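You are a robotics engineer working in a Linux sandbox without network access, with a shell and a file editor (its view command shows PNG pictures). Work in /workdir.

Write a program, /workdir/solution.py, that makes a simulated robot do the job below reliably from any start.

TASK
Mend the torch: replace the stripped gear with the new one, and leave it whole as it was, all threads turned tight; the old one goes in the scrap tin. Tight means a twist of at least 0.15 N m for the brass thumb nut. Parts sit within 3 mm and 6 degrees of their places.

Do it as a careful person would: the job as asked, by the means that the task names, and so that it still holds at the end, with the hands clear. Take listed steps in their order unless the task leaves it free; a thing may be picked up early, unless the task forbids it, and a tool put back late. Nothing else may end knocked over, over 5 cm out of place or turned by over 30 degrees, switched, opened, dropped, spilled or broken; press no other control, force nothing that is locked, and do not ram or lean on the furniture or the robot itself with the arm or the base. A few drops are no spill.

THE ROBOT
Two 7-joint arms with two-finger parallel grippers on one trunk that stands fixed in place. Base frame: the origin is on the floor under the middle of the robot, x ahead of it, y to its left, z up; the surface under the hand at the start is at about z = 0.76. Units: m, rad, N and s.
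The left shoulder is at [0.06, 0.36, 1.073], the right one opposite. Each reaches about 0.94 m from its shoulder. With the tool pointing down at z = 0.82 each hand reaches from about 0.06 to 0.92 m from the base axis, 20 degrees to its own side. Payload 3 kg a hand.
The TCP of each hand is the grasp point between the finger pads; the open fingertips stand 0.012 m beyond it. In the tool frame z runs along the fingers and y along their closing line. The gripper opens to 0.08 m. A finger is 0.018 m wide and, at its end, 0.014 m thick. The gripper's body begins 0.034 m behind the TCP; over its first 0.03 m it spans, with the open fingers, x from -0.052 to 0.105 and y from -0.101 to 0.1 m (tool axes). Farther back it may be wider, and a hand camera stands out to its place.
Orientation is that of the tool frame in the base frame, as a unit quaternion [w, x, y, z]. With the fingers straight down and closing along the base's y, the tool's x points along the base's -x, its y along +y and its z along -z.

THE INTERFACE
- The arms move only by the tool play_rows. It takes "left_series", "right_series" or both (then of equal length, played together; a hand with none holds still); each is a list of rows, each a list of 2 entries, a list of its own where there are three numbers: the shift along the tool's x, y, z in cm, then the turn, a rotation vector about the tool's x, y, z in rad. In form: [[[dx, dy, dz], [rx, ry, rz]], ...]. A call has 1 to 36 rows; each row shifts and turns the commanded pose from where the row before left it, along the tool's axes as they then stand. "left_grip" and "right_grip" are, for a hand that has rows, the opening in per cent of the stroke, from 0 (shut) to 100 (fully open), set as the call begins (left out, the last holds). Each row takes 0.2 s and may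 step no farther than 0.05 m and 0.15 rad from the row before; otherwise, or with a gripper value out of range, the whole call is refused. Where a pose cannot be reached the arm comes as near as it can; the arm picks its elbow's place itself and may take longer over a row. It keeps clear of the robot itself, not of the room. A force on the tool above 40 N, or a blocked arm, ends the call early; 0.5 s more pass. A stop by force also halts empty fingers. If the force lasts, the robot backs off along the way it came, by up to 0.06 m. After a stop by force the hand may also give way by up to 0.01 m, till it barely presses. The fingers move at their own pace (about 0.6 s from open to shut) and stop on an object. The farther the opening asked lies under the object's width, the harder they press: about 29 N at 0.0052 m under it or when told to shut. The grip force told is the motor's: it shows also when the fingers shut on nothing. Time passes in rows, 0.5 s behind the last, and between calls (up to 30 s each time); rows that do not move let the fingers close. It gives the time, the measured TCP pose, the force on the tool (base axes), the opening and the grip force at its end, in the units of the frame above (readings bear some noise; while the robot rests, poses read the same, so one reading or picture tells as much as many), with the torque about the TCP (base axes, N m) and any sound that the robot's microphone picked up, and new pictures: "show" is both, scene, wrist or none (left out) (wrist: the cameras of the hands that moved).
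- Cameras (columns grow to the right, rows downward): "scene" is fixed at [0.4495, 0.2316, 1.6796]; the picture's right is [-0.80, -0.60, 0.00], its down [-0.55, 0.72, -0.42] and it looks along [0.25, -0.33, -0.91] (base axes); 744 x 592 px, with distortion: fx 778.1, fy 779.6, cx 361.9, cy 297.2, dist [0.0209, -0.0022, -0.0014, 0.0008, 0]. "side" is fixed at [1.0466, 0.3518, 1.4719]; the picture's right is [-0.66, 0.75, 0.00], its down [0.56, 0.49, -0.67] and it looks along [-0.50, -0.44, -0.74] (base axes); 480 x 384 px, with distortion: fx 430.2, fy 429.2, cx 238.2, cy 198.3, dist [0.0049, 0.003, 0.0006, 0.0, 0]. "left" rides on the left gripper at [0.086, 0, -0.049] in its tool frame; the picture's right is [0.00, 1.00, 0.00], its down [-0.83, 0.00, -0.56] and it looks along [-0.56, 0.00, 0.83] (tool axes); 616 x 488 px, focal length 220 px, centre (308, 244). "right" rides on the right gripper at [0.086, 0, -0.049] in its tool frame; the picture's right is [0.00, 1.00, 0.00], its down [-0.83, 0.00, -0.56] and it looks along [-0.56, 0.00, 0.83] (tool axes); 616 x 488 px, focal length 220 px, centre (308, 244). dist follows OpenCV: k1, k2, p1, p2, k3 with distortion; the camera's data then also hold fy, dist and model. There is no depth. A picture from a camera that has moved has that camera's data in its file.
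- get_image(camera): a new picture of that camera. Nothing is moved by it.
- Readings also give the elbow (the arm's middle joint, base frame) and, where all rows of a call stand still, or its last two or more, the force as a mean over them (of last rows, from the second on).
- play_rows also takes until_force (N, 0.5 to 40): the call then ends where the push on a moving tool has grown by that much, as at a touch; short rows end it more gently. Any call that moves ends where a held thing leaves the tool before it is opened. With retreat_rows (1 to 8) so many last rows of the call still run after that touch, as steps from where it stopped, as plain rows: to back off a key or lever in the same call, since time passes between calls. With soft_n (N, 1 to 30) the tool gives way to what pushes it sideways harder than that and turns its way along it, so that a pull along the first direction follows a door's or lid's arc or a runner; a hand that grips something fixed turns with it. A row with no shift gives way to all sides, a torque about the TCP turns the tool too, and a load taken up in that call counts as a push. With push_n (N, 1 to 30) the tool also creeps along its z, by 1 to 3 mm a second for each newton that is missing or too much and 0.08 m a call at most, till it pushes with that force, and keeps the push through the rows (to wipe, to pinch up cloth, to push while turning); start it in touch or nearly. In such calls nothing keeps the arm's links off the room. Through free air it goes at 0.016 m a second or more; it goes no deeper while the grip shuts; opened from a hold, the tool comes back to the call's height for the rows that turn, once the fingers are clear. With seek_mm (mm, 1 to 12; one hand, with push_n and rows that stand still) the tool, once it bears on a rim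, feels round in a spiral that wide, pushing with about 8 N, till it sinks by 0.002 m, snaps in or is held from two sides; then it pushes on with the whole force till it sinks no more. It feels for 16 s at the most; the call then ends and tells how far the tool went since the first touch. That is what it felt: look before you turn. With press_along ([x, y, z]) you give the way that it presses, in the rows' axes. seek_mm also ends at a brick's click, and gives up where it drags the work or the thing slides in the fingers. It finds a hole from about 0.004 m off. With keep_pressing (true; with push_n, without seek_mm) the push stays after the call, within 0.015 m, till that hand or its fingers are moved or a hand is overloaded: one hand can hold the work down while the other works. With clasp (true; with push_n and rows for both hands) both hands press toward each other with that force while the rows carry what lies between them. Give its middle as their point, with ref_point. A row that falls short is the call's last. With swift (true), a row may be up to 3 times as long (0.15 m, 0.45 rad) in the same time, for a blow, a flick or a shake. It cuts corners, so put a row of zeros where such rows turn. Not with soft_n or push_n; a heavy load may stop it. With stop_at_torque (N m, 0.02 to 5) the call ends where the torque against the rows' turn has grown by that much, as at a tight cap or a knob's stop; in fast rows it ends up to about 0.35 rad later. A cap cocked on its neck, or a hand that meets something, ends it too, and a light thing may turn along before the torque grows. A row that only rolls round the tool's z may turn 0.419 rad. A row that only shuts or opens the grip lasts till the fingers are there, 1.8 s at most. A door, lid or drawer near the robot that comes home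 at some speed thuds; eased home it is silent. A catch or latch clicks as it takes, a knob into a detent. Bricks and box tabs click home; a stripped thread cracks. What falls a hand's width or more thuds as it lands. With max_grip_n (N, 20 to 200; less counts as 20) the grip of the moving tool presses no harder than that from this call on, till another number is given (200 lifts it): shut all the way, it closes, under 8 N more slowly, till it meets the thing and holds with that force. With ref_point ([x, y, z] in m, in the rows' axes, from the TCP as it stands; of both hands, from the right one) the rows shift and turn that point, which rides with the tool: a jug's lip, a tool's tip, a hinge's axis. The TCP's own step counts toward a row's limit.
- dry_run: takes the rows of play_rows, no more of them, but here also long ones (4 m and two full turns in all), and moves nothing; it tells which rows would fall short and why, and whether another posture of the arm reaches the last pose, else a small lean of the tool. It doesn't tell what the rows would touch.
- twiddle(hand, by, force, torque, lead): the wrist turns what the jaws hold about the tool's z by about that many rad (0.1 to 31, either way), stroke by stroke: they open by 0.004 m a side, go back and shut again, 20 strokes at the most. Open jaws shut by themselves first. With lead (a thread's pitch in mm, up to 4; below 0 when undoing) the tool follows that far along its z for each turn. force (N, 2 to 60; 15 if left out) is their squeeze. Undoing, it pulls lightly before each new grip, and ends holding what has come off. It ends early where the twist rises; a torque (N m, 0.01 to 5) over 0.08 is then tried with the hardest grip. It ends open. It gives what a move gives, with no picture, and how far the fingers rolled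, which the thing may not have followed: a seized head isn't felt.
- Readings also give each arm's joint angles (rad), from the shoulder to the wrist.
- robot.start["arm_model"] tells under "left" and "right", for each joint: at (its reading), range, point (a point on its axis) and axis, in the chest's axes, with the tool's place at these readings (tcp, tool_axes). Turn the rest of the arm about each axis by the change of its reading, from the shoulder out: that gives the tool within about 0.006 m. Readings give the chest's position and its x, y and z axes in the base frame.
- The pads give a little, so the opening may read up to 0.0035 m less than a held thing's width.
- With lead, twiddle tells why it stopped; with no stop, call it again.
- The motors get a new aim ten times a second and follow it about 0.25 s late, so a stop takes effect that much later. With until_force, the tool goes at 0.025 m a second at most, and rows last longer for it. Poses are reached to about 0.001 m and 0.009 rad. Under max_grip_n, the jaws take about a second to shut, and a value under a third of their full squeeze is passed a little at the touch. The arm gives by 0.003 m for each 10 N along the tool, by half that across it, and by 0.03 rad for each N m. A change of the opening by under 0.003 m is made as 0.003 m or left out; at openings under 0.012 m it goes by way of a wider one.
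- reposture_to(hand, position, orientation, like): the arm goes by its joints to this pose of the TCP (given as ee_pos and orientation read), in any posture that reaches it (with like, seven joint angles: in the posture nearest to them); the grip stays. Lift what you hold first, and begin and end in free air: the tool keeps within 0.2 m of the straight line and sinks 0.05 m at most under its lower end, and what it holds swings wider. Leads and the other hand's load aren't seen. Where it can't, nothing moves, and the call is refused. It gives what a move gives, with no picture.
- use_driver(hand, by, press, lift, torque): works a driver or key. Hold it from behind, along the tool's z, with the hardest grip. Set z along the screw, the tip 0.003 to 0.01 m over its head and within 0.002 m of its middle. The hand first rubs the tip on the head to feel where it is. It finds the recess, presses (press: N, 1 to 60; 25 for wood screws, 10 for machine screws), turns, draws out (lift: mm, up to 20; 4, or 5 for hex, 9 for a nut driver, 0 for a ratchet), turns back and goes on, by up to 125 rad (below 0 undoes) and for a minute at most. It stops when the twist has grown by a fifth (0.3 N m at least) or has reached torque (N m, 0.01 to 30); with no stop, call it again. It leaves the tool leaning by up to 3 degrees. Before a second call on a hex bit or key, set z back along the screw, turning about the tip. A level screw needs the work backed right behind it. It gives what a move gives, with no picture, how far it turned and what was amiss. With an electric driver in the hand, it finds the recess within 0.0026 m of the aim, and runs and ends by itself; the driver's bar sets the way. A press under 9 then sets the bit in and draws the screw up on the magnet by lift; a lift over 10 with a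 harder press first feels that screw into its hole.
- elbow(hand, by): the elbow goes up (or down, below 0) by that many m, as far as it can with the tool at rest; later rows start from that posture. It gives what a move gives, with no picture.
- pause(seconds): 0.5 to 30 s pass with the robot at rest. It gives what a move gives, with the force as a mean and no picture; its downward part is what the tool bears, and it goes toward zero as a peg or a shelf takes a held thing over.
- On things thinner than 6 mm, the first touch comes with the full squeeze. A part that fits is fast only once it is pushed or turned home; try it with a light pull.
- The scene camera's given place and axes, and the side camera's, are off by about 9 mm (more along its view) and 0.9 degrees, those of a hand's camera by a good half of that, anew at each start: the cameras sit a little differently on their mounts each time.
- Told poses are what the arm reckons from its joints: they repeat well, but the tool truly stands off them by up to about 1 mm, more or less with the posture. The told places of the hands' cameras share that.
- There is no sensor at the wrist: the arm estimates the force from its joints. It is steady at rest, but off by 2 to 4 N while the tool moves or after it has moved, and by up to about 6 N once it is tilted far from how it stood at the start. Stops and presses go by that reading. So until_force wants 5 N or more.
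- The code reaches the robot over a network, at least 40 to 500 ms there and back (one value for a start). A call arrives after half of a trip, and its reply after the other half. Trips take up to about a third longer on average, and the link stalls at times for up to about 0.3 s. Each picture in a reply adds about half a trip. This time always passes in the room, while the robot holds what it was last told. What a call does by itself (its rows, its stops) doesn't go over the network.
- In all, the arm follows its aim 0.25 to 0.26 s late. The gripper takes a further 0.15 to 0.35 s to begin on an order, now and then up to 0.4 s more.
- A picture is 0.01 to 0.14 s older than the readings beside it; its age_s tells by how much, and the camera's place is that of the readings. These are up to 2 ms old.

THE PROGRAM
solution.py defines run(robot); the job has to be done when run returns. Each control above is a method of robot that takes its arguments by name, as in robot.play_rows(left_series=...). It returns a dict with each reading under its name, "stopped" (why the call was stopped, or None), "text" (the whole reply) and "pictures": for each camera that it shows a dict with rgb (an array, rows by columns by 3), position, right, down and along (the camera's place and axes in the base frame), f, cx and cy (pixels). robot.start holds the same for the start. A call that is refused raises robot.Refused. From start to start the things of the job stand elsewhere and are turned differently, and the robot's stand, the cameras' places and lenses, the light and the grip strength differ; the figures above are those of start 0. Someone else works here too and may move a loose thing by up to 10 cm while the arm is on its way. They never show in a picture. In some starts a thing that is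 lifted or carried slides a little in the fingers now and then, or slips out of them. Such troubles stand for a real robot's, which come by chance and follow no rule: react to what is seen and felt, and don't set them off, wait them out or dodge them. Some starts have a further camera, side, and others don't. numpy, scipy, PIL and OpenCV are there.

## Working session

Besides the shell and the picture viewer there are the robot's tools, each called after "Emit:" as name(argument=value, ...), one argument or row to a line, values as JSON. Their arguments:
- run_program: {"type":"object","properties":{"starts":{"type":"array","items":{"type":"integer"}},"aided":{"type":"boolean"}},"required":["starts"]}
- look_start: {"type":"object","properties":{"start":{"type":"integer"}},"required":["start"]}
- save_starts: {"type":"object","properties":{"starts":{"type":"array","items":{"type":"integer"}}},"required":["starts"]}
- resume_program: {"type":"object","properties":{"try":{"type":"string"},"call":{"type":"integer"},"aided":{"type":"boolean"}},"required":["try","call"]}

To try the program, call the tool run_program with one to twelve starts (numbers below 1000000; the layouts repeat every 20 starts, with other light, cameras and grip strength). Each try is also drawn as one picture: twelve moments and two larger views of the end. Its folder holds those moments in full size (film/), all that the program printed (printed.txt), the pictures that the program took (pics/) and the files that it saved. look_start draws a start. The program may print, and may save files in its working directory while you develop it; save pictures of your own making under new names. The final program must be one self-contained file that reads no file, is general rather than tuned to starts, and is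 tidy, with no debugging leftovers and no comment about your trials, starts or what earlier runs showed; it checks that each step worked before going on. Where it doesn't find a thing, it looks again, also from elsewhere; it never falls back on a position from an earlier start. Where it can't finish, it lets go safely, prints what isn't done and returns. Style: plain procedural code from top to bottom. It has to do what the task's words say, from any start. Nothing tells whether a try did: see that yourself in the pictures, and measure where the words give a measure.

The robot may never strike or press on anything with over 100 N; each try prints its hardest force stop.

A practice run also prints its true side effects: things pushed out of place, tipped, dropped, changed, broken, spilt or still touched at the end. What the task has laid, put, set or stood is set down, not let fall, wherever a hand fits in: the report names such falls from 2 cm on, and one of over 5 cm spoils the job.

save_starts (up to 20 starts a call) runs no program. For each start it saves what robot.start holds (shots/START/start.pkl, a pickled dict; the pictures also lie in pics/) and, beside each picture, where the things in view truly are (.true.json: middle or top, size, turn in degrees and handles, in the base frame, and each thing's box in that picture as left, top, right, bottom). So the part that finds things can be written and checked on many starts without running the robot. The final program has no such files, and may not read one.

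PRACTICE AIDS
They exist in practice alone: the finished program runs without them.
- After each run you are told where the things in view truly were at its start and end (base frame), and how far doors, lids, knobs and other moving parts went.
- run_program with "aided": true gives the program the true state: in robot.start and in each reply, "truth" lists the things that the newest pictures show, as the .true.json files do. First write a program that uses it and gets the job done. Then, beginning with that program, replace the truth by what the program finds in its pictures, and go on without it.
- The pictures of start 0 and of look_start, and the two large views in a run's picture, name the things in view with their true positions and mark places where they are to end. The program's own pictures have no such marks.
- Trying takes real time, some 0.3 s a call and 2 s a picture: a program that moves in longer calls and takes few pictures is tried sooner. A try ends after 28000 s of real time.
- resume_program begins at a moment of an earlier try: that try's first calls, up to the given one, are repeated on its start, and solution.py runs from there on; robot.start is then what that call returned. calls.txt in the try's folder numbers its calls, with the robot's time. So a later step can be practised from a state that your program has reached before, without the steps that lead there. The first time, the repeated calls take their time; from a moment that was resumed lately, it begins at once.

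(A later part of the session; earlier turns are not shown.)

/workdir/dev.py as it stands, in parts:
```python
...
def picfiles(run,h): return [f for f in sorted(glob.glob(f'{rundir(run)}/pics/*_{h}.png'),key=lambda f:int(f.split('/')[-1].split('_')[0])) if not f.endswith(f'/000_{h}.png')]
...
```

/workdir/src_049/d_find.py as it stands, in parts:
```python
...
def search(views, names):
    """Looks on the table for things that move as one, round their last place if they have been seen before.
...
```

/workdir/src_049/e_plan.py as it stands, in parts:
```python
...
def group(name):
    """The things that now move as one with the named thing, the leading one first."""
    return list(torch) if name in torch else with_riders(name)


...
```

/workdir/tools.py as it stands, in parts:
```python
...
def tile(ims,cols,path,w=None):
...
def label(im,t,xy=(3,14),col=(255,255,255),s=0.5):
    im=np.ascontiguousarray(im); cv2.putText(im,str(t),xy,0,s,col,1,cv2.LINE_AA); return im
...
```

Emit:
run_program(
  starts=[120,121,122,123,124,125,126,127,128,129,130,131],
)

```text
start 120: the program ran to its end; ended at 1367 s after 690 calls; force stops 0; side effects: none; picture: runs/051_start120/film.png
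truly, at the start (base frame, m): torch body middle [0.712, 0.036, 0.792], turned -77.0 degrees; new gear middle [0.607, 0.0, 0.769], turned -3.0 degrees; torch cover middle [0.719, 0.01, 0.798], turned -77.0 degrees; brass thumb nut middle [0.705, 0.068, 0.818], turned -77.0 degrees; brass thumb nut middle [0.737, -0.068, 0.818], turned -77.0 degrees; torch crank middle [0.728, -0.031, 0.842], turned -77.0 degrees; scrap top [0.673, -0.212, 0.764], turned -117.0 degrees; scrap tin middle [0.673, -0.212, 0.771], turned -117.0 degrees
truly, at the end (base frame, m): torch body middle [0.716, 0.037, 0.792], turned -76.0 degrees; new gear middle [0.72, 0.02, 0.781], turned -141.0 degrees; torch cover middle [0.722, 0.01, 0.798], turned -76.0 degrees; brass thumb nut middle [0.708, 0.068, 0.818], turned 172.0 degrees; brass thumb nut middle [0.741, -0.067, 0.818], turned 165.0 degrees; torch crank middle [0.733, -0.03, 0.842], turned -75.0 degrees; stripped gear middle [0.668, -0.209, 0.773], turned -89.0 degrees; scrap top [0.673, -0.213, 0.764], turned -117.0 degrees; scrap tin middle [0.673, -0.213, 0.771], turned -117.0 degrees
truly, parts that move: dial turns from 0 (shut) to 355 (open) degrees: 0 at the start, 0 to 0 on the way, 0 at the end; table spoon drawer slides from 0 (shut) to 160 (open) mm: 0 at the start, 0 to 0 on the way, 0 at the end
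Done.

start 121: the program ran to its end; ended at 1400 s after 749 calls; force stops 0; side effects: none; picture: runs/051_start121/film.png
truly, at the start (base frame, m): torch body middle [0.812, 0.137, 0.792], turned -92.0 degrees; new gear middle [0.822, -0.119, 0.769], turned -92.0 degrees; torch cover middle [0.811, 0.11, 0.798], turned -92.0 degrees; brass thumb nut middle [0.813, 0.169, 0.818], turned -92.0 degrees; brass thumb nut middle [0.808, 0.03, 0.818], turned -92.0 degrees; torch crank middle [0.809, 0.068, 0.842], turned -92.0 degrees; scrap top [0.926, -0.14, 0.764], turned 49.0 degrees
truly, at the end (base frame, m): torch body middle [0.81, 0.137, 0.792], turned -95.0 degrees; new gear middle [0.809, 0.12, 0.781], turned -116.0 degrees; torch cover middle [0.808, 0.11, 0.798], turned -95.0 degrees; brass thumb nut middle [0.813, 0.169, 0.818], turned 109.0 degrees; brass thumb nut middle [0.801, 0.031, 0.818], turned -1.0 degrees; torch crank middle [0.805, 0.068, 0.842], turned -95.0 degrees; stripped gear middle [0.921, -0.141, 0.773], turned -92.0 degrees; scrap top [0.926, -0.14, 0.764], turned 49.0 degrees
truly, parts that move: dial turns from 0 (shut) to 355 (open) degrees: 0 at the start, 0 to 0 on the way, 0 at the end; table spoon drawer slides from 0 (shut) to 160 (open) mm: 0 at the start, 0 to 0 on the way, 0 at the end
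Done.

start 122: the program ran to its end; ended at 1229 s after 681 calls; force stops 0; side effects: none; picture: runs/051_start122/film.png
truly, at the start (base frame, m): torch body middle [0.648, 0.189, 0.792], turned -119.0 degrees; new gear middle [0.723, 0.025, 0.769], turned -107.0 degrees; torch cover middle [0.635, 0.165, 0.798], turned -119.0 degrees; brass thumb nut middle [0.664, 0.218, 0.818], turned -119.0 degrees; brass thumb nut middle [0.597, 0.095, 0.818], turned -119.0 degrees; torch crank middle [0.615, 0.128, 0.842], turned -119.0 degrees; scrap top [0.683, -0.077, 0.764], turned -73.0 degrees; scrap tin middle [0.683, -0.077, 0.771], turned -73.0 degrees; leaflet middle [0.831, 0.187, 0.905], turned -89.0 degrees; pepper mill middle [0.97, -0.1, 0.85], turned 90.0 degrees
truly, at the end (base frame, m): torch body middle [0.647, 0.19, 0.792], turned -118.0 degrees; new gear middle [0.639, 0.175, 0.781], turned 132.0 degrees; torch cover middle [0.634, 0.166, 0.798], turned -119.0 degrees; brass thumb nut middle [0.663, 0.219, 0.818], turned 78.0 degrees; brass thumb nut middle [0.597, 0.097, 0.818], turned -144.0 degrees; torch crank middle [0.614, 0.13, 0.842], turned -118.0 degrees; stripped gear middle [0.679, -0.073, 0.773], turned -21.0 degrees; scrap top [0.683, -0.077, 0.764], turned -73.0 degrees
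truly, parts that move: dial turns from 0 (shut) to 355 (open) degrees: 0 at the start, 0 to 0 on the way, 0 at the end
Done.

start 123: the program ran to its end; ended at 1186 s after 687 calls; force stops 0; side effects: none; picture: runs/051_start123/film.png
truly, at the start (base frame, m): torch body middle [0.641, 0.174, 0.792], turned -102.0 degrees; new gear middle [0.686, 0.003, 0.769], turned -155.0 degrees; torch cover middle [0.635, 0.148, 0.798], turned -102.0 degrees; brass thumb nut middle [0.647, 0.206, 0.818], turned -102.0 degrees; brass thumb nut middle [0.619, 0.07, 0.818], turned -102.0 degrees; torch crank middle [0.627, 0.107, 0.842], turned -102.0 degrees; scrap top [0.684, -0.121, 0.764], turned -79.0 degrees; scrap tin middle [0.684, -0.121, 0.771], turned -79.0 degrees; leaflet middle [0.816, 0.108, 0.905], turned -88.0 degrees
truly, at the end (base frame, m): torch body middle [0.64, 0.175, 0.792], turned -102.0 degrees; new gear middle [0.637, 0.159, 0.781], turned 101.0 degrees; torch cover middle [0.635, 0.148, 0.798], turned -102.0 degrees; brass thumb nut middle [0.647, 0.207, 0.818], turned -71.0 degrees; brass thumb nut middle [0.618, 0.071, 0.818], turned -93.0 degrees; torch crank middle [0.625, 0.108, 0.842], turned -102.0 degrees; stripped gear middle [0.68, -0.117, 0.773], turned -23.0 degrees; scrap top [0.684, -0.121, 0.764], turned -79.0 degrees
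truly, parts that move: dial turns from 0 (shut) to 355 (open) degrees: 0 at the start, 0 to 0 on the way, 0 at the end; table spoon drawer slides from 0 (shut) to 160 (open) mm: 0 at the start, 0 to 0 on the way, 0 at the end
Done.

start 124: the program ran to its end; ended at 1570 s after 779 calls; force stops 0; side effects: none; picture: runs/051_start124/film.png
truly, at the start (base frame, m): torch body middle [0.673, 0.082, 0.792], turned -93.0 degrees; new gear middle [0.669, -0.134, 0.769], turned -86.0 degrees; torch cover middle [0.671, 0.055, 0.798], turned -93.0 degrees; brass thumb nut middle [0.674, 0.114, 0.818], turned -93.0 degrees; brass thumb nut middle [0.667, -0.025, 0.818], turned -93.0 degrees; torch crank middle [0.669, 0.013, 0.842], turned -93.0 degrees; scrap top [0.679, -0.259, 0.764], turned -159.0 degrees; leaflet middle [0.81, 0.053, 0.905], turned -90.0 degrees; scrap tin middle [0.679, -0.259, 0.771], turned -159.0 degrees; dial middle [0.87, 0.32, 0.808], turned to 0.0 degrees (shut 0.0, open 355.0); pepper mill middle [0.97, -0.25, 0.85], turned 90.0 degrees; kitchen timer middle [0.87, 0.32, 0.777], turned -110.0 degrees
truly, at the end (base frame, m): torch body middle [0.671, 0.082, 0.792], turned -93.0 degrees; new gear middle [0.67, 0.065, 0.781], turned -43.0 degrees; torch cover middle [0.67, 0.055, 0.798], turned -93.0 degrees; brass thumb nut middle [0.673, 0.115, 0.818], turned -125.0 degrees; brass thumb nut middle [0.665, -0.024, 0.818], turned 93.0 degrees; torch crank middle [0.668, 0.013, 0.842], turned -92.0 degrees; stripped gear middle [0.673, -0.26, 0.773], turned -135.0 degrees; scrap top [0.679, -0.259, 0.764], turned -159.0 degrees; scrap tin middle [0.679, -0.259, 0.771], turned -159.0 degrees
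truly, parts that move: dial turns from 0 (shut) to 355 (open) degrees: 0 at the start, 0 to 0 on the way, 0 at the end
Done.

start 125: the program ran to its end; ended at 1302 s after 687 calls; force stops 0; side effects: none; picture: runs/051_start125/film.png
truly, at the start (base frame, m): torch body middle [0.653, 0.167, 0.792], turned -69.0 degrees; new gear middle [0.594, -0.044, 0.769], turned -79.0 degrees; torch cover middle [0.662, 0.141, 0.798], turned -69.0 degrees; brass thumb nut middle [0.641, 0.197, 0.818], turned -69.0 degrees; brass thumb nut middle [0.691, 0.067, 0.818], turned -69.0 degrees; torch crank middle [0.678, 0.102, 0.842], turned -69.0 degrees; scrap top [0.728, -0.044, 0.764], turned -128.0 degrees; scrap tin middle [0.728, -0.044, 0.771], turned -128.0 degrees; pepper mill middle [0.97, -0.05, 0.85], turned 90.0 degrees; leaflet middle [0.819, 0.239, 0.905], turned -90.0 degrees; sugar bowl lid middle [0.98, -0.25, 0.836], turned 90.0 degrees; sugar bowl middle [0.98, -0.25, 0.792], turned 90.0 degrees; salt shaker middle [0.99, 0.03, 0.804], turned 90.0 degrees
truly, at the end (base frame, m): torch body middle [0.654, 0.168, 0.792], turned -67.0 degrees; new gear middle [0.661, 0.152, 0.781], turned -95.0 degrees; torch cover middle [0.665, 0.143, 0.798], turned -67.0 degrees; brass thumb nut middle [0.641, 0.198, 0.818], turned 142.0 degrees; brass thumb nut middle [0.696, 0.07, 0.818], turned -112.0 degrees; torch crank middle [0.681, 0.104, 0.842], turned -67.0 degrees; stripped gear middle [0.723, -0.041, 0.773], turned 60.0 degrees; scrap top [0.727, -0.044, 0.764], turned -128.0 degrees; leaflet middle [0.819, 0.239, 0.905], turned -90.0 degrees
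truly, parts that move: dial turns from 0 (shut) to 355 (open) degrees: 0 at the start, 0 to 0 on the way, 0 at the end
Done.

start 126: the program ran to its end; ended at 1141 s after 663 calls; force stops 0; side effects: none; picture: runs/051_start126/film.png
truly, at the start (base frame, m): torch body middle [0.703, 0.248, 0.792], turned -103.0 degrees; new gear middle [0.657, -0.023, 0.769], turned 133.0 degrees; torch cover middle [0.697, 0.222, 0.798], turned -103.0 degrees; brass thumb nut middle [0.711, 0.28, 0.818], turned -103.0 degrees; brass thumb nut middle [0.679, 0.144, 0.818], turned -103.0 degrees; torch crank middle [0.688, 0.181, 0.842], turned -103.0 degrees; scrap top [0.656, -0.154, 0.764], turned -121.0 degrees; scrap tin middle [0.656, -0.154, 0.771], turned -121.0 degrees; leaflet middle [0.889, 0.045, 0.905], turned -93.0 degrees; pepper mill middle [1.02, -0.15, 0.85], turned 90.0 degrees
truly, at the end (base frame, m): torch body middle [0.701, 0.249, 0.792], turned -106.0 degrees; new gear middle [0.696, 0.232, 0.781], turned 87.0 degrees; torch cover middle [0.694, 0.222, 0.798], turned -106.0 degrees; brass thumb nut middle [0.71, 0.28, 0.818], turned 123.0 degrees; brass thumb nut middle [0.671, 0.147, 0.818], turned 117.0 degrees; torch crank middle [0.681, 0.182, 0.842], turned -107.0 degrees; stripped gear middle [0.652, -0.15, 0.773], turned -45.0 degrees; scrap top [0.656, -0.154, 0.764], turned -121.0 degrees; scrap tin middle [0.656, -0.154, 0.771], turned -121.0 degrees
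truly, parts that move: dial turns from 0 (shut) to 355 (open) degrees: 0 at the start, 0 to 0 on the way, 0 at the end; table spoon drawer slides from 0 (shut) to 160 (open) mm: 0 at the start, 0 to 0 on the way, 0 at the end
Done.

start 127: the program ran to its end; ended at 1221 s after 712 calls; force stops 0; side effects: none; picture: runs/051_start127/film.png
truly, at the start (base frame, m): torch body middle [0.66, 0.315, 0.792], turned -107.0 degrees; new gear middle [0.623, -0.073, 0.769], turned 69.0 degrees; torch cover middle [0.652, 0.29, 0.798], turned -107.0 degrees; brass thumb nut middle [0.669, 0.346, 0.818], turned -107.0 degrees; brass thumb nut middle [0.628, 0.214, 0.818], turned -107.0 degrees; torch crank middle [0.639, 0.25, 0.842], turned -107.0 degrees; scrap top [0.636, 0.107, 0.764], turned 85.0 degrees; scrap tin middle [0.636, 0.107, 0.771], turned 85.0 degrees
truly, at the end (base frame, m): torch body middle [0.66, 0.316, 0.792], turned -110.0 degrees; new gear middle [0.654, 0.3, 0.781], turned 4.0 degrees; torch cover middle [0.65, 0.29, 0.798], turned -110.0 degrees; brass thumb nut middle [0.671, 0.347, 0.818], turned 79.0 degrees; brass thumb nut middle [0.623, 0.216, 0.818], turned 99.0 degrees; torch crank middle [0.635, 0.251, 0.842], turned -110.0 degrees; stripped gear middle [0.63, 0.109, 0.773], turned -61.0 degrees; scrap top [0.635, 0.107, 0.764], turned 85.0 degrees
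truly, parts that move: dial turns from 0 (shut) to 355 (open) degrees: 0 at the start, 0 to 0 on the way, 0 at the end
Done.

start 128: the program ran to its end; ended at 1186 s after 718 calls; force stops 0; side effects: none; picture: runs/051_start128/film.png
truly, at the start (base frame, m): torch body middle [0.711, 0.318, 0.792], turned -87.0 degrees; new gear middle [0.671, 0.011, 0.769], turned -133.0 degrees; torch cover middle [0.713, 0.291, 0.798], turned -87.0 degrees; brass thumb nut middle [0.71, 0.35, 0.818], turned -87.0 degrees; brass thumb nut middle [0.717, 0.212, 0.818], turned -87.0 degrees; torch crank middle [0.715, 0.249, 0.842], turned -87.0 degrees; scrap top [0.746, -0.09, 0.764], turned 101.0 degrees
truly, at the end (base frame, m): torch body middle [0.703, 0.318, 0.792], turned -87.0 degrees; new gear middle [0.703, 0.301, 0.781], turned 112.0 degrees; torch cover middle [0.704, 0.291, 0.798], turned -87.0 degrees; brass thumb nut middle [0.701, 0.351, 0.818], turned -39.0 degrees; brass thumb nut middle [0.708, 0.212, 0.818], turned -121.0 degrees; torch crank middle [0.707, 0.25, 0.842], turned -87.0 degrees; stripped gear middle [0.742, -0.091, 0.773], turned -76.0 degrees; scrap top [0.746, -0.09, 0.764], turned 101.0 degrees
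truly, parts that move: dial turns from 0 (shut) to 355 (open) degrees: 0 at the start, 0 to 0 on the way, 0 at the end
Done.

start 129: the program ran to its end; ended at 1410 s after 746 calls; force stops 0; side effects: none; picture: runs/051_start129/film.png
truly, at the start (base frame, m): torch body middle [0.771, 0.154, 0.792], turned -96.0 degrees; new gear middle [0.68, 0.056, 0.769], turned 138.0 degrees; torch cover middle [0.768, 0.127, 0.798], turned -96.0 degrees; brass thumb nut middle [0.775, 0.186, 0.818], turned -96.0 degrees; brass thumb nut middle [0.76, 0.048, 0.818], turned -96.0 degrees; torch crank middle [0.764, 0.085, 0.842], turned -96.0 degrees; scrap top [0.792, -0.049, 0.764], turned -104.0 degrees; scrap tin middle [0.792, -0.049, 0.771], turned -104.0 degrees
truly, at the end (base frame, m): torch body middle [0.77, 0.155, 0.792], turned -96.0 degrees; new gear middle [0.768, 0.138, 0.781], turned 160.0 degrees; torch cover middle [0.767, 0.128, 0.798], turned -97.0 degrees; brass thumb nut middle [0.773, 0.187, 0.818], turned -48.0 degrees; brass thumb nut middle [0.758, 0.049, 0.818], turned -101.0 degrees; torch crank middle [0.762, 0.086, 0.842], turned -96.0 degrees; stripped gear middle [0.787, -0.051, 0.773], turned -150.0 degrees; scrap top [0.792, -0.049, 0.764], turned -104.0 degrees
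truly, parts that move: dial turns from 0 (shut) to 355 (open) degrees: 0 at the start, 0 to 0 on the way, 0 at the end
Done.

start 130: the program ran to its end; ended at 1141 s after 677 calls; force stops 0; side effects: none; picture: runs/051_start130/film.png
truly, at the start (base frame, m): torch body middle [0.643, 0.252, 0.792], turned -53.0 degrees; new gear middle [0.696, 0.083, 0.769], turned 149.0 degrees; torch cover middle [0.659, 0.23, 0.798], turned -53.0 degrees; brass thumb nut middle [0.623, 0.278, 0.818], turned -53.0 degrees; brass thumb nut middle [0.707, 0.166, 0.818], turned -53.0 degrees; torch crank middle [0.684, 0.196, 0.842], turned -53.0 degrees; scrap top [0.646, -0.179, 0.764], turned 0.0 degrees; scrap tin middle [0.646, -0.179, 0.771], turned 0.0 degrees; leaflet middle [0.841, 0.116, 0.905], turned -92.0 degrees; pepper mill middle [0.97, -0.15, 0.85], turned 90.0 degrees
truly, at the end (base frame, m): torch body middle [0.642, 0.252, 0.792], turned -53.0 degrees; new gear middle [0.653, 0.238, 0.781], turned 123.0 degrees; torch cover middle [0.658, 0.232, 0.798], turned -53.0 degrees; brass thumb nut middle [0.623, 0.279, 0.818], turned -114.0 degrees; brass thumb nut middle [0.705, 0.167, 0.818], turned -173.0 degrees; torch crank middle [0.683, 0.197, 0.842], turned -54.0 degrees; stripped gear middle [0.643, -0.177, 0.773], turned -45.0 degrees; scrap top [0.646, -0.179, 0.764], turned 0.0 degrees; scrap tin middle [0.646, -0.179, 0.771], turned 0.0 degrees
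truly, parts that move: dial turns from 0 (shut) to 355 (open) degrees: 0 at the start, 0 to 0 on the way, 0 at the end
Done.

start 131: the program ran to its end; ended at 1251 s after 710 calls; force stops 0; side effects: none; picture: runs/051_start131/film.png
truly, at the start (base frame, m): torch body middle [0.666, 0.154, 0.792], turned -68.0 degrees; new gear middle [0.694, -0.015, 0.769], turned -123.0 degrees; torch cover middle [0.677, 0.129, 0.798], turned -68.0 degrees; brass thumb nut middle [0.654, 0.184, 0.818], turned -68.0 degrees; brass thumb nut middle [0.707, 0.055, 0.818], turned -68.0 degrees; torch crank middle [0.692, 0.09, 0.842], turned -68.0 degrees; scrap top [0.729, -0.18, 0.764], turned -56.0 degrees; scrap tin middle [0.729, -0.18, 0.771], turned -56.0 degrees; leaflet middle [0.841, 0.111, 0.905], turned -91.0 degrees; dial middle [0.87, 0.42, 0.808], turned to 0.0 degrees (shut 0.0, open 355.0); kitchen timer middle [0.87, 0.42, 0.777], turned -110.0 degrees
truly, at the end (base frame, m): torch body middle [0.665, 0.154, 0.792], turned -69.0 degrees; new gear middle [0.671, 0.138, 0.781], turned -28.0 degrees; torch cover middle [0.675, 0.129, 0.798], turned -69.0 degrees; brass thumb nut middle [0.653, 0.185, 0.818], turned 151.0 degrees; brass thumb nut middle [0.702, 0.055, 0.818], turned -180.0 degrees; torch crank middle [0.69, 0.09, 0.842], turned -69.0 degrees; stripped gear middle [0.725, -0.18, 0.773], turned -118.0 degrees; scrap top [0.729, -0.18, 0.764], turned -56.0 degrees
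truly, parts that move: dial turns from 0 (shut) to 355 (open) degrees: 0 at the start, 0 to 0 on the way, 0 at the end; table spoon drawer slides from 0 (shut) to 160 (open) mm: 0 at the start, 0 to 0 on the way, 0 at the end
Done.
```

```bash
cd /workdir; cp solution.py final_051.py; cmp solution.py runs/051_start120/solution.py && echo same; ls runs | tail -3
```

```text
same
051_start129
051_start130
051_start131
```

View /workdir/runs/051_start124/film.png

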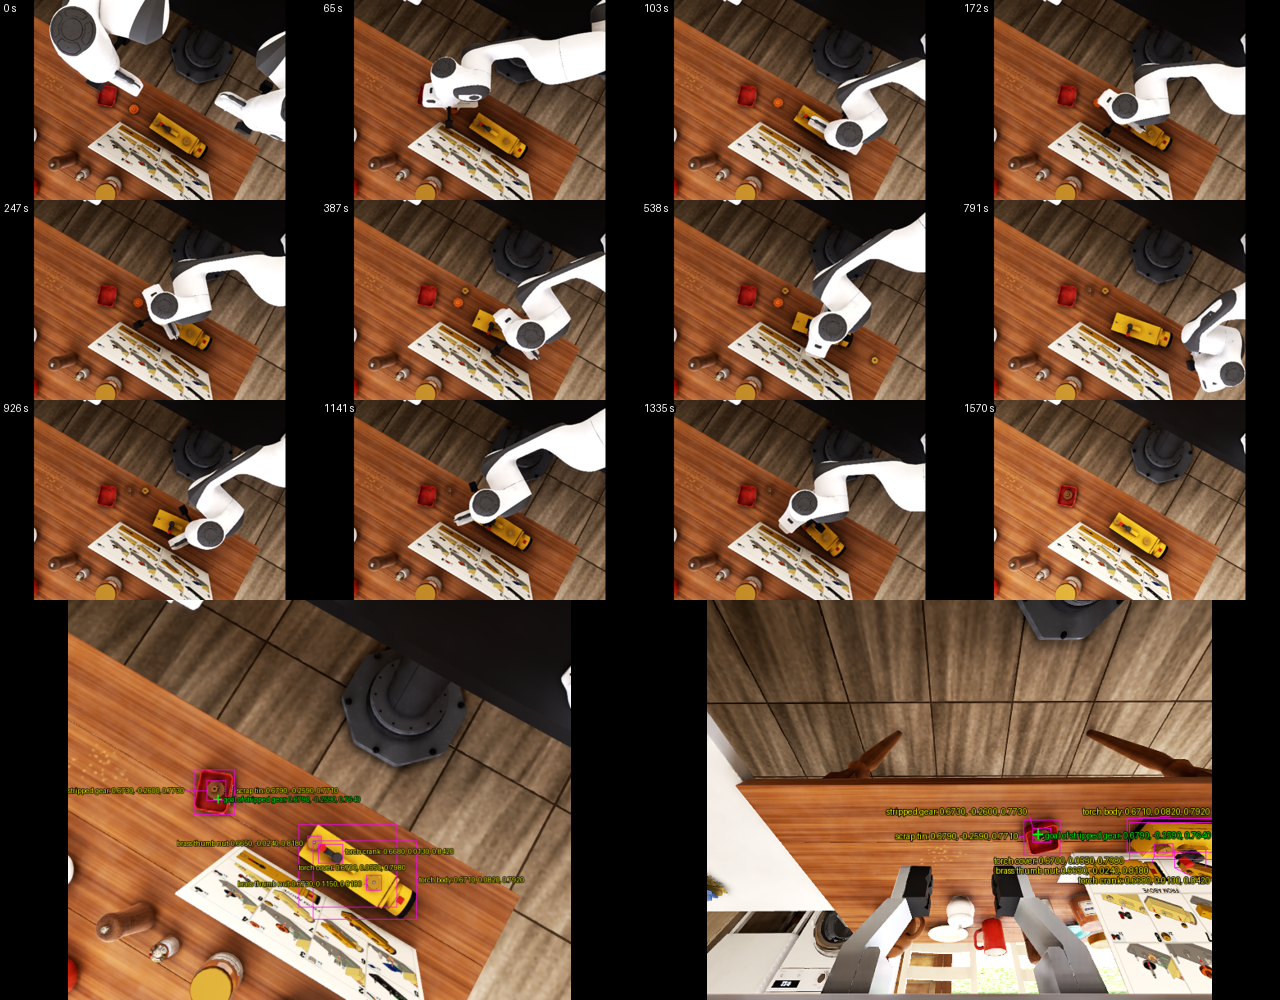

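```bash
cd /workdir; cat > t34.py <<'E'
# finds the two-look signature of search_fallen in a run's pictures
from dev import *
for d in sorted(glob.glob(f'/workdir/runs/{sys.argv[1]}_*')):
    run=d.split('/')[-1]; out=[]
    for h in ('left','right'):
        fs=picfiles(run,h); P=np.array([json.load(open(f[:-4]+'.json'))['position'] for f in fs])
        for k in range(1,len(P)-1):
            if np.linalg.norm(P[k+1]-P[k]-[-.07,0,.02])<.004 and np.linalg.norm(P[k]-P[k-1]-[0,0,.03])<.004: out.append((h,k,os.path.basename(fs[k]),P[k-1].round(3).tolist()))
    print(run,out)
E
OMP_NUM_THREADS=1 python3 t34.py 051
```

```text
051_start120 []
051_start121 []
051_start122 []
051_start123 [('left', 57, '280_left.png', [0.621, -0.0, 0.868])]
051_start124 [('left', 48, '248_left.png', [0.597, 0.166, 0.918])]
051_start125 [('left', 45, '235_left.png', [0.613, 0.367, 0.856]), ('left', 53, '263_left.png', [0.579, 0.228, 0.908])]
051_start126 []
051_start127 []
051_start128 []
051_start129 []
051_start130 []
051_start131 []
```

```bash
cd /workdir; cat > t35.py <<'E'
from dev import *
ims=[]
for run,k in (('051_start123',57),('051_start124',48),('051_start125',45),('051_start125',53)):
    fs=picfiles(run,'left')
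    for j in (k-2,k-1): ims.append(label(np.array(Image.open(fs[j]).convert('RGB'))[120:420,110:510].copy(),run[9:]+' '+os.path.basename(fs[j])))
tile(ims,4,'v/a.png',400)
E
OMP_NUM_THREADS=1 python3 t35.py
```

```text
(no output)
```

View /workdir/v/a.png

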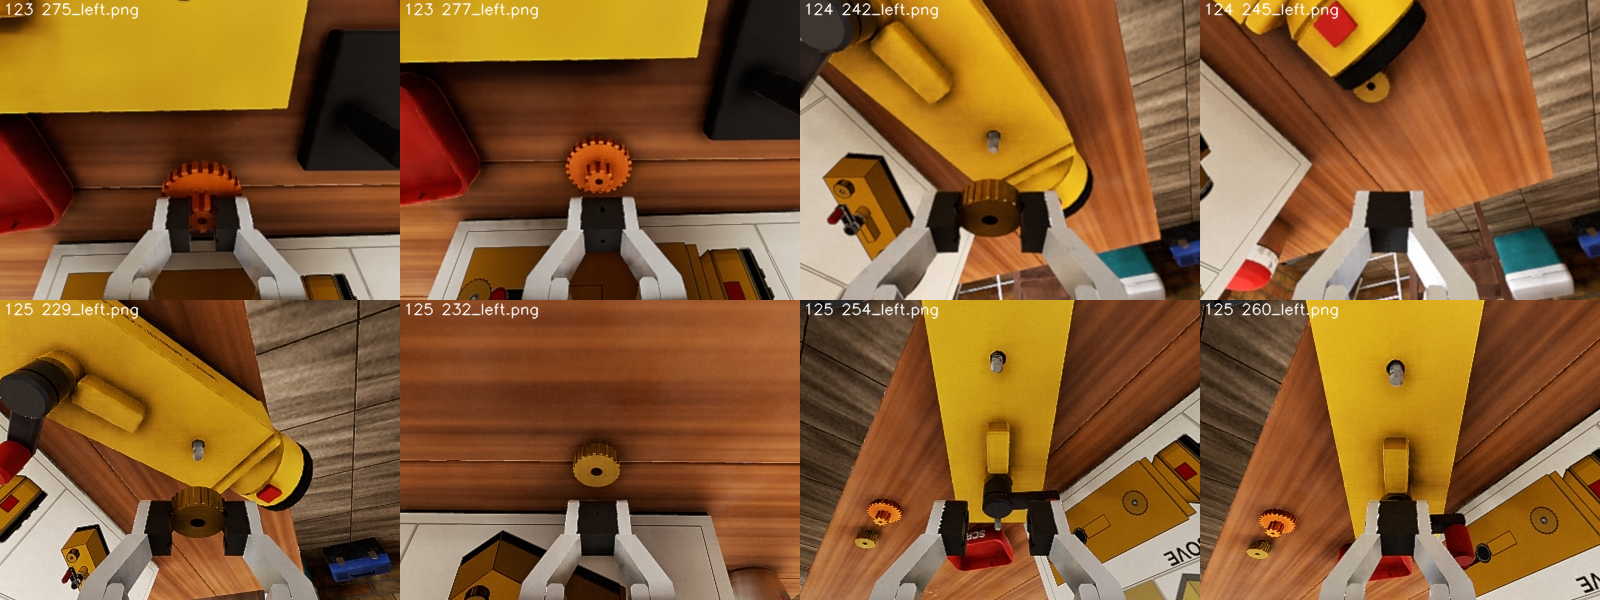

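```bash
cd /workdir; cat > t36.py <<'E'
# angle of each nut past the point where it first dragged the unpressed torch, from aided logs
import re,glob,sys
rows=[]
for f in sorted(sum([glob.glob(f'runs/{r}_*/log.txt') for r in sys.argv[1:]],[])):
    L=open(f).read().split('\n'); out=[]
    i=0
    while i<len(L):
        m=re.search(r'> tighten (\w+) nut',L[i])
        if m:
            j=i
            while j<len(L)-1 and '< tighten' not in L[j]: j+=1
            segs=[]; cur=None; tz=[]
            for l in L[i:j]:
                if '> drags_torch' in l: cur=[l.split()[-2:],[]]; 
                n=re.search(r'nuts (\[.*\]) body',l)
                if n and cur: cur[1].append(eval(n.group(1)))
                if 'push_n\': 20' in l:
                    t=re.search(r'Tz=([-0-9.]+)',l); tz.append(abs(float(t.group(1))))
                if '< drags_torch' in l and cur: cur.append(l.split()[2]); segs.append(cur); cur=None
            if segs and segs[0][1]:
                first=segs[0][1]
                k=0
                if len(first[-1])>1:
                    ch=[len({a[q][0] for s in segs for a in s[1] if len(a)>1}) for q in (0,1)]; k=int(ch[1]>ch[0])
                ang=[s[1][-1][min(k,len(s[1][-1])-1)][0] for s in segs if s[1]]
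                d=[(ang[0]-a+180)%360-180 for a in ang[1:]]
                out.append(f"{m.group(1)} {d} {[s[2][0] for s in segs[1:]]} Tzmax={max(tz or [0]):.2f}")
            i=j
        i+=1
    if out: print(f.split('/')[1],' | '.join(out))
E
python3 t36.py 028 042 | cut -c1-200
```

```text
028_start52 head [14, 14, 14] ['T', 'T', 'T'] Tzmax=0.00 | tail [7, 11, 11] ['T', 'T', 'T'] Tzmax=0.00
028_start60 head [16, 16, 17] ['T', 'T', 'T'] Tzmax=0.00 | tail [6, 6, 6] ['T', 'T', 'T'] Tzmax=0.00
028_start63 head [15, 15, 15] ['T', 'T', 'T'] Tzmax=0.00 | tail [8, 18, 18] ['T', 'F', 'T'] Tzmax=0.00
028_start64 head [17, 18, 18] ['T', 'T', 'T'] Tzmax=0.00 | tail [9, 10, 9] ['T', 'T', 'T'] Tzmax=0.00
028_start65 head [15, 15, 15] ['T', 'T', 'T'] Tzmax=0.00 | tail [9, 9, 9] ['T', 'T', 'T'] Tzmax=0.00
028_start66 head [18, 19, 18] ['T', 'T', 'T'] Tzmax=0.00 | tail [10, 10, 11] ['T', 'T', 'T'] Tzmax=0.00
028_start67 head [9, 14, 13] ['T', 'T', 'T'] Tzmax=0.00 | tail [7, 12, 12] ['T', 'F', 'T'] Tzmax=0.00
028_start68 head [12, 18, 18] ['T', 'T', 'T'] Tzmax=0.00 | tail [6, 6, 7] ['T', 'T', 'T'] Tzmax=0.00
028_start69 head [51, 60, 59] ['F', 'T', 'T'] Tzmax=0.00 | tail [9, 10, 10] ['T', 'T', 'T'] Tzmax=0.00
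028_start70 head [16, 16, 17] ['T', 'T', 'T'] Tzmax=0.00 | tail [9, 10, 9] ['T', 'T', 'T'] Tzmax=0.00
```

```bash
cd /workdir; sed -i "s/if 'push_n\\\\': 20' in l/if re.search(r\"push_n': (18|2.)\",l)/" t36.py; grep -n "push_n" t36.py; python3 t36.py 029 030 031 032 033 034 036 037 038 040 041 043 044 045 046 047 048 049 023 028 | cut -c1-200; grep -c "" runs/039_*/log.txt | head -3; for f in runs/039_*/log.txt; do grep "push_n': 2" $f | sed 's/.*Tz=\([-0-9.]*\).*/\1/' | tr '\n' ' '; echo; done
```

```text
17:                if re.search(r"push_n': (18|2.)",l):
023_start21 head [6, 17, 16] ['F', 'F', 'T'] Tzmax=0.44 | tail [9, 10, 9] ['F', 'F', 'T'] Tzmax=0.44
023_start32 head [11, 15, 15] ['F', 'F', 'T'] Tzmax=0.44 | tail [10, 11, 10, 11, 11, 13, 12] ['F', 'F', 'F', 'T', 'F', 'F', 'T'] Tzmax=0.23
023_start45 head [0, 1, 1] ['F', 'F', 'T'] Tzmax=0.36 | tail [8, 9, 8] ['F', 'F', 'T'] Tzmax=0.33
023_start46 head [9, 11, 12] ['F', 'F', 'T'] Tzmax=0.51 | tail [9, 9, 9] ['F', 'F', 'T'] Tzmax=0.61
023_start50 head [10, 11, 12] ['F', 'F', 'T'] Tzmax=0.28 | tail [10, 11, 11] ['F', 'F', 'T'] Tzmax=0.28
023_start51 head [10, 12, 11] ['F', 'F', 'T'] Tzmax=0.39 | tail [7, 8, 8] ['F', 'F', 'T'] Tzmax=0.37
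023_start53 head [13, 14, 14] ['F', 'F', 'T'] Tzmax=0.42 | tail [7, 8, 8] ['F', 'F', 'T'] Tzmax=0.52
023_start55 head [12, 15, 15] ['F', 'F', 'T'] Tzmax=0.25 | tail [10, 10, 9] ['F', 'F', 'T'] Tzmax=0.44
023_start57 head [10, 22, 22] ['F', 'F', 'T'] Tzmax=0.57 | tail [8, 9, 8] ['F', 'T', 'T'] Tzmax=0.54
023_start58 head [9, 10, 10] ['F', 'F', 'T'] Tzmax=0.35 | tail [8, 8, 8] ['F', 'F', 'T'] Tzmax=0.33
023_start59 head [9, 12, 11] ['F', 'F', 'T'] Tzmax=0.33 | tail [11, 12, 12, 12, 13, 15, 14] ['F', 'F', 'F', 'T', 'F', 'F', 'T'] Tzmax=0.37
028_start52 head [14, 14, 14] ['T', 'T', 'T'] Tzmax=0.00 | tail [7, 11, 11] ['T', 'T', 'T'] Tzmax=0.00
028_start60 head [16, 16, 17] ['T', 'T', 'T'] Tzmax=0.00 | tail [6, 6, 6] ['T', 'T', 'T'] Tzmax=0.00
028_start63 head [15, 15, 15] ['T', 'T', 'T'] Tzmax=0.00 | tail [8, 18, 18] ['T', 'F', 'T'] Tzmax=0.00
028_start64 head [17, 18, 18] ['T', 'T', 'T'] Tzmax=0.00 | tail [9, 10, 9] ['T', 'T', 'T'] Tzmax=0.00
028_start65 head [15, 15, 15] ['T', 'T', 'T'] Tzmax=0.00 | tail [9, 9, 9] ['T', 'T', 'T'] Tzmax=0.00
028_start66 head [18, 19, 18] ['T', 'T', 'T'] Tzmax=0.00 | tail [10, 10, 11] ['T', 'T', 'T'] Tzmax=0.00
028_start67 head [9, 14, 13] ['T', 'T', 'T'] Tzmax=0.00 | tail [7, 12, 12] ['T', 'F', 'T'] Tzmax=0.00
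028_start68 head [12, 18, 18] ['T', 'T', 'T'] Tzmax=0.00 | tail [6, 6, 7] ['T', 'T', 'T'] Tzmax=0.00
028_start69 head [51, 60, 59] ['F', 'T', 'T'] Tzmax=0.00 | tail [9, 10, 10] ['T', 'T', 'T'] Tzmax=0.00
028_start70 head [16, 16, 17] ['T', 'T', 'T'] Tzmax=0.00 | tail [9, 10, 9] ['T', 'T', 'T'] Tzmax=0.00
034_start62 head [19, 22, 23, 24] ['F', 'T', 'T', 'T'] Tzmax=0.61 | tail [8, 19, 21, 23, 24] ['T', 'F', 'F', 'F', 'T'] Tzmax=0.58
runs/039_start83/log.txt:1229
runs/039_start84/log.txt:1179
runs/039_start85/log.txt:1112
0.34 0.36 0.44 0.52 0.27 0.32 0.24 0.25 0.54 0.35 0.28 0.18 0.41 0.37 0.53 0.36 0.39 0.33 0.12 0.13 0.39 0.6 0.49 0.45 0.48 0.51 0.41 0.26 0.19 0.37 0.29 0.34 0.27 0.2 0.34 0.5 0.39 
-0.04 -0.13 -0.07 -0.04 -0.12 0.04 0.03 0.15 0.09 0.11 0.02 0.12 0.27 0.36 0.4 0.24 0.11 0.28 0.33 0.21 0.12 0.15 0.16 0.07 
0.27 0.27 0.3 0.39 0.36 0.14 0.14 0.0 0.08 0.06 -0.01 -0.02 0.16 0.29 0.35 0.26 0.08 0.07 -0.03 -0.06 0.15 0.38 0.23 0.29 0.24 0.35 0.17 0.22 0.16 
-0.08 -0.07 -0.13 -0.13 0.02 0.01 0.02 0.09 0.03 0.02 0.16 0.09 0.08 0.07 0.07 0.29 -0.06 0.2 0.16 0.12 0.08 0.1 0.03 -0.08 -0.08 -0.06 -0.01 -0.12 0.11 -0.1 -0.01 0.07 -0.15 -0.18 -0.27 0.01 0.21 0.09 
0.06 0.33 0.33 0.45 0.4 0.52 0.43 0.35 0.1 0.11 0.33 0.63 0.42 0.48 0.39 0.46 0.36 0.3 0.13 0.42 0.57 0.38 0.51 0.37 0.44 0.39 0.23 0.41 0.37 0.28 0.27 -0.04 0.29 0.06 0.49 0.45 0.41 0.47 0.25 0.01 0.06 
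-0.07 0.06 0.08 0.29 0.34 0.35 0.09 0.19 0.16 -0.03 0.15 0.18 0.04 0.25 0.25 0.09 0.09 0.06 -0.05 -0.13 -0.01 -0.01 -0.09 0.03 0.13 0.41 0.03 

0.24 0.28 0.31 0.41 0.36 0.23 0.13 0.05 0.01 0.06 -0.07 0.19 0.15 0.31 0.34 0.19 0.02 0.21 0.39 0.33 0.25 0.2 0.32 0.21 0.16 0.08 0.13 0.24 0.29 0.14 0.21 0.17 0.33 0.24 0.26 
0.06 0.18 0.16 0.24 0.26 0.33 0.39 0.32 0.14 0.19 0.09 0.31 0.07 0.23 0.17 0.31 0.18 0.13 0.12 -0.07 0.28 0.07 0.09 0.26 0.35 0.29 0.25 0.08 0.09 0.05 0.23 0.09 
0.19 0.23 0.27 0.41 0.45 0.44 0.35 0.26 0.34 0.35 0.23 0.36 0.54 0.51 0.45 0.4 0.36 0.4 0.44 0.35 0.24 0.31 0.36 0.38 0.41 0.36 0.27 0.08 0.5 0.24 0.27 0.18 0.47 0.34 0.3 0.41 0.43 0.36 0.32 0.22 0.44 0.5 0.52 

0.34 0.35 0.37 0.37 0.21 0.1 0.01 0.22 0.25 0.2 0.37 0.08 0.2 0.08 0.12 0.19 0.27 0.33 0.29 0.24 0.25 0.47 0.32 0.33 0.23 0.23 0.23 0.07 0.1 0.15 0.44 
```

```bash
cd /workdir; cat > t37.py <<'E'
import re,glob,sys,numpy as np
R={'head':[],'tail':[]}
for f in sorted(sum([glob.glob(f'runs/{r}_*/log.txt') for r in sys.argv[1:]],[])):
    L=open(f).read().split('\n'); i=0
    while i<len(L):
        m=re.search(r'> tighten (\w+) nut',L[i])
        if m:
            j=i
            while j<len(L)-1 and '< tighten' not in L[j]: j+=1
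            segs=[]; cur=None
            for l in L[i:j]:
                if '> drags_torch' in l: cur=[l.split()[-2:],[]]
                t=re.search(r'#\d+ \[\d+\] l n=([14])  (\{.push_n.*\})? ?\(.*F=\[.*, ([-0-9.]+)\] Tz=([-0-9.]+)',l)
                if t and cur: cur[1].append((float(t.group(4)),float(t.group(3))))
                if '< drags_torch' in l and cur: cur.append(l.split()[2]); segs.append(cur); cur=None
            if len(segs)>2 and len(segs[0][1])>3:
                free=np.array(segs[0][1])[:-2][-8:]; pr=[s for s in segs[1:] if s[0]==['-1','8'] and s[1]]
                last=np.array([s[1][-1] for s in pr]); 
                R[m.group(1)].append((free[:,0].mean(),segs[0][1][-1][0]-free[:,0].mean(),last[:,0].mean()-free[:,0].mean(),last[:,0].max()-free[:,0].mean(),last[:,1].mean()-free[:,1].mean()))
            i=j
        i+=1
np.set_printoptions(precision=2,suppress=True,linewidth=200)
for k,v in R.items():
    v=np.array(v); print(k,len(v),'free, drag-free, pressed-free mean, max, Fz:',v.mean(0),'sd',v.std(0)); print(np.sort(v[:,2])); print(np.sort(v[:,3]))
E
python3 t37.py 035 039; grep -A12 "> drags_torch tail nut -1 8" runs/039_start84/log.txt | cut -c1-190 | head -30
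```

```text
head 21 free, drag-free, pressed-free mean, max, Fz: [ 0.03  0.01  0.25  0.36 19.26] sd [0.09 0.1  0.09 0.1  1.56]
[0.09 0.11 0.14 0.17 0.19 0.2  0.2  0.21 0.22 0.23 0.23 0.23 0.26 0.27 0.3  0.31 0.34 0.34 0.35 0.4  0.46]
[0.19 0.2  0.24 0.25 0.27 0.27 0.28 0.29 0.34 0.34 0.35 0.35 0.36 0.4  0.41 0.45 0.46 0.48 0.48 0.49 0.55]
tail 20 free, drag-free, pressed-free mean, max, Fz: [ 0.04  0.01  0.22  0.31 18.85] sd [0.11 0.11 0.08 0.1  1.39]
[0.11 0.12 0.14 0.15 0.16 0.16 0.17 0.17 0.18 0.18 0.21 0.21 0.24 0.27 0.27 0.27 0.29 0.29 0.4  0.42]
[0.16 0.2  0.21 0.21 0.22 0.23 0.24 0.25 0.26 0.28 0.31 0.33 0.35 0.36 0.36 0.37 0.43 0.45 0.47 0.51]
    > drags_torch tail nut -1 8
      #585 [1035] l n=4  {'push_n': 20} (636.3 -21.6 827.4 y-78.8) F=[-3.5, 3.0, 17.1] Tz=0.21 w=0.0232 g=34.1  
      fit@586 tail nut q=0.61 (635.8 -20.4 811.1 y45.3) d=[-0.  -1.3 -0.1 -0.1  0.6 50.4] 
      #587 [1038] l n=4  {'push_n': 20} (636.3 -22.5 825.4 y-84.4) F=[-3.2, 4.0, 17.8] Tz=0.12 w=0.0237 g=33.6  
      fit@588 tail nut q=0.65 (636.1 -20.6 811.4 y45.0) d=[ 0.1 -0.3  0.2 -0.4  0.8 43. ] 
      #589 [1040] l n=4  {'push_n': 20} (636.2 -22.9 825.0 y-90.2) F=[-4.4, 1.7, 19.7] Tz=0.15 w=0.0237 g=33.5  
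      fit@590 tail nut q=0.63 (636.3 -20.2 811.2 y44.9) d=[ 0.4  0.1 -0.1 -1.2  1.8 48.6] 
      #591 [1043] l n=4  {'push_n': 20} (637.0 -23.0 824.8 y-95.8) F=[-2.7, 0.4, 18.4] Tz=0.16 w=0.0239 g=33.8  
      fit@592 tail nut q=0.65 (637.4 -20.6 811.3 y41.4) d=[  0.5  -1.1   0.    1.   -0.3 -10.3] 
    < drags_torch True 35s
    #593 [1046] l n=1 0.032  (637.6 -23.4 824.9 y-96.0) F=[-1.6, 1.1, -0.1] Tz=-0.13 w=0.032 g=0.1  
    #594 [1048] l n=8   (635.4 -20.7 837.7 y52.5) F=[0.6, 0.8, 0.0] Tz=-0.1 w=0.032 g=0.1  
    fit@595 body q=0.77 (656.5 56.3 759.8 y-103.9) d=[0.2 0.2 0.1 0.7 1.3 0.3] 
--
    > drags_torch tail nut -1 8
      #598 [1053] l n=4  {'push_n': 20} (639.4 -21.9 827.6 y47.4) F=[-0.4, -0.3, 17.0] Tz=0.07 w=0.0237 g=34.0  
      fit@599 tail nut q=0.76 (639.5 -21.0 811.0 y48.9) d=[  1.1  -1.5   0.2  -0.5  -0.2 -13.7] 
    < drags_torch True 7s
    #600 [1056] l n=1 0.032  (639.5 -21.6 827.4 y47.4) F=[1.5, 0.2, 0.2] Tz=-0.19 w=0.0315 g=0.1  
    #601 [1059] l n=13   (637.7 -20.7 841.8 y148.0) F=[0.4, -0.2, 0.2] Tz=0.01 w=0.0315 g=0.1 q=[-0.1  1.   0.9  1.6 -0.9  1.  -2.7]  
    fit@602 body q=0.71 (663.1 54.5 759.7 y-107.8) d=[ 0.3 -0.1 -0.3 -2.6  2.  -3.5] 
    #603 [1061] l n=3   (638.2 -21.1 827.7 y149.0) F=[1.0, 0.6, 0.7] Tz=0.0 w=0.0315 g=0.1  
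    #604 [1062] l n=1 0 {'max_grip_n': 36} (638.3 -21.1 827.9 y149.0) F=[0.8, 0.2, 0.7] Tz=-0.03 w=0.0239 g=34.0  
    > drags_torch tail nut 1 5
      #605 [1063] l n=1   (638.4 -21.2 827.9 y154.6) F=[1.5, 1.3, 0.9] Tz=-0.1 w=0.0237 g=34.5  
      fit@606 tail nut q=0.65 (639.4 -21.2 810.5 y149.0) d=[ -0.2  -0.3   0.   -0.4  -1.1 -47.7] 
      #607 [1065] l n=1   (638.4 -21.0 827.9 y160.4) F=[0.6, 0.4, 0.4] Tz=-0.07 w=0.0232 g=33.7  
```

```bash
cd /workdir; cat > t38.py <<'E'
import re,glob,sys,numpy as np
R={}
pat=r'#\d+ \[\d+\] l n=(\d+) (\S*) (\{.*\})? ?\(\S+ \S+ (\S+) .*F=\[.*, ([-0-9.]+)\] Tz=([-0-9.]+)'
for f in sorted(sum([glob.glob(f'runs/{r}_*/log.txt') for r in sys.argv[1:]],[])):
    L=open(f).read().split('\n'); i=0; out=[]
    while i<len(L):
        m=re.search(r'> tighten (\w+) nut',L[i])
        if m:
            j=i
            while j<len(L)-1 and '< tighten' not in L[j]: j+=1
            cur=None; pend=None; s=m.group(1)[0]+':'; rnd=0
            for l in L[i:j]:
                t=re.search(pat,l)
                if '> drags_torch' in l: cur=[l.split()[-2:],[]]
                elif '< drags_torch' in l: cur.append(l.split()[2][0]); pend=cur; cur=None
                elif t and cur: cur[1].append([float(t.group(k)) for k in (4,5,6)])
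                elif t and pend:
                    if t.group(2)=='0.032' and pend[1]:
                        z,fz,tz=pend[1][-1]; d=tz-float(t.group(6))
                        if pend[0]==['-1','8']: rnd+=1; R.setdefault((m.group(1),min(rnd,2),z>826.3),[]).append(d)
                        else: R.setdefault((m.group(1),'undo',0),[]).append(d)
                        s+=f" [{len(pend[1])}{pend[2]} z{z:.1f} {d:.2f}]"
                    pend=None
            out.append(s); i=j
        i+=1
    if out: print(f.split('/')[1][-2:],' | '.join(out))
for k in sorted(R,key=str): print(k,len(R[k]),'mean %.3f sd %.3f'%(np.mean(R[k]),np.std(R[k])))
E
python3 t38.py 035 039
```

```text
71 h: [8F z825.1 -0.10] [8F z824.9 0.01] [8F z824.7 0.31] [3T z828.7 -0.01] | t: [8T z824.7 0.08] [4T z825.0 0.17] [1T z828.2 -0.15]
72 h: [8F z824.4 0.08] [8F z824.3 0.32] [8T z824.3 0.38] [2T z828.1 0.05] | t: [8F z824.4 0.21] [3T z824.1 0.32] [3T z824.4 0.18] [2T z827.4 -0.18]
73 h: [8F z824.8 0.44] [8F z824.5 0.31] [8T z825.1 0.34] [1T z828.6 -0.06] | t: [8F z825.4 0.09] [3T z825.1 0.36] [3T z825.4 0.18] [1T z828.7 0.03]
74 h: [7T z825.2 0.13] [6T z825.1 0.38] [1T z828.6 -0.03] | t: [8T z825.1 0.30] [4T z825.0 0.17] [1T z828.5 -0.06]
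76 h: [8F z824.2 0.13] [8F z824.7 0.31] [3T z824.9 0.21] [1T z828.4 0.00] | t: [4T z825.0 0.30] [8T z824.9 0.23] [2T z827.9 -0.15]
77 h: [8F z824.7 0.00] [8F z824.6 0.45] [8F z824.7 0.20] [1T z828.0 -0.05] | t: [8F z824.7 0.07] [7T z824.5 0.13] [3T z824.7 0.32] [2T z826.7 -0.14]
78 h: [8F z824.9 0.21] [2T z824.8 0.28] [4T z825.0 0.28] [1T z828.6 0.04] | t: [4T z824.7 0.13] [4T z824.8 0.22] [1T z828.3 -0.12]
79 h: [8T z825.1 0.55] [5T z825.3 0.42] [1T z828.5 0.04] | t: [3T z825.4 0.23] [7T z825.2 0.27] [3T z827.7 0.12]
80 h: [8F z824.9 -0.02] [7T z824.8 0.33] [8T z824.9 0.29] [2T z828.4 0.02] | t: [7T z824.9 0.31] [7T z824.8 0.11] [3T z828.6 0.01]
81 h: [8F z824.8 0.34] [4T z825.0 0.33] [8F z825.0 0.32] [1T z828.9 -0.12]
82 h: [8F z825.3 0.11] [8F z825.1 0.21] [8T z825.1 0.31] [2T z828.4 -0.04] | t: [8F z824.9 0.11] [8F z825.1 0.45] [8F z825.1 0.35] [3T z828.0 0.12]
83 h: [8F z825.2 0.09] [7T z831.0 0.34] [8T z825.1 0.29] [2T z828.3 -0.07] | t: [8T z825.1 0.20] [6T z825.2 0.33] [4T z827.6 0.00]
84 h: [8F z825.8 0.22] [8T z825.1 0.29] [3T z825.2 0.43] [1T z828.6 0.00] | t: [4T z824.8 0.29] [1T z827.6 0.26] [3T z827.9 0.02]
85 h: [8F z825.4 0.11] [6T z825.3 0.36] [8F z825.4 0.36] [2T z828.6 -0.07] | t: [4T z825.3 0.38] [3T z825.6 0.24] [1T z828.6 -0.01]
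86 h: [8F z824.9 0.09] [8F z824.9 0.40] [8F z824.8 0.07] [1T z828.7 -0.05] | t: [8T z824.8 0.24] [6T z824.6 0.13] [4T z828.1 0.03]
87 h: [5T z824.6 0.25] [8F z824.5 0.22] [8T z824.7 0.44] [2T z827.6 0.09] | t: [4T z824.5 0.26] [8F z824.5 0.16] [8F z824.4 0.07] [1T z827.1 0.12]
88 h: [7T z825.1 0.28] [5T z831.1 0.32] [1T z828.9 -0.09] | t: [8F z825.2 0.04] [6T z825.0 0.53] [1T z827.6 0.14] [3T z827.7 -0.08]
90 h: [8F z825.2 0.09] [5T z825.3 0.23] [8F z824.8 0.29] [1T z828.1 0.00] | t: [8T z825.0 0.25] [6T z825.0 0.20] [3T z828.3 -0.13]
93 h: [5T z824.5 0.24] [8T z824.6 0.18] [2T z828.1 0.08] | t: [8F z824.5 0.40] [5T z824.4 0.34] [6T z824.5 0.16] [4T z827.7 0.04]
96 h: [8F z825.0 0.15] [8F z824.5 0.31] [5T z825.0 0.11] [1T z828.9 -0.06] | t: [8F z825.0 0.32] [6T z825.0 0.19] [8F z824.7 0.31] [3T z828.4 0.00]
99 h: [4T z824.9 0.33] [8F z824.6 -0.03] [8F z824.9 0.09] [1T z828.8 -0.07] | t: [4T z824.8 0.35] [7T z824.9 0.33] [3T z828.0 0.00]
('head', 'undo', 0) 21 mean -0.019 sd 0.056
('head', 1, False) 21 mean 0.177 sd 0.150
('head', 2, False) 36 mean 0.279 sd 0.114
('head', 2, True) 2 mean 0.330 sd 0.010
('tail', 'undo', 0) 20 mean -0.027 sd 0.093
('tail', 1, False) 20 mean 0.228 sd 0.106
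('tail', 2, False) 26 mean 0.248 sd 0.108
('tail', 2, True) 2 mean 0.200 sd 0.060
```

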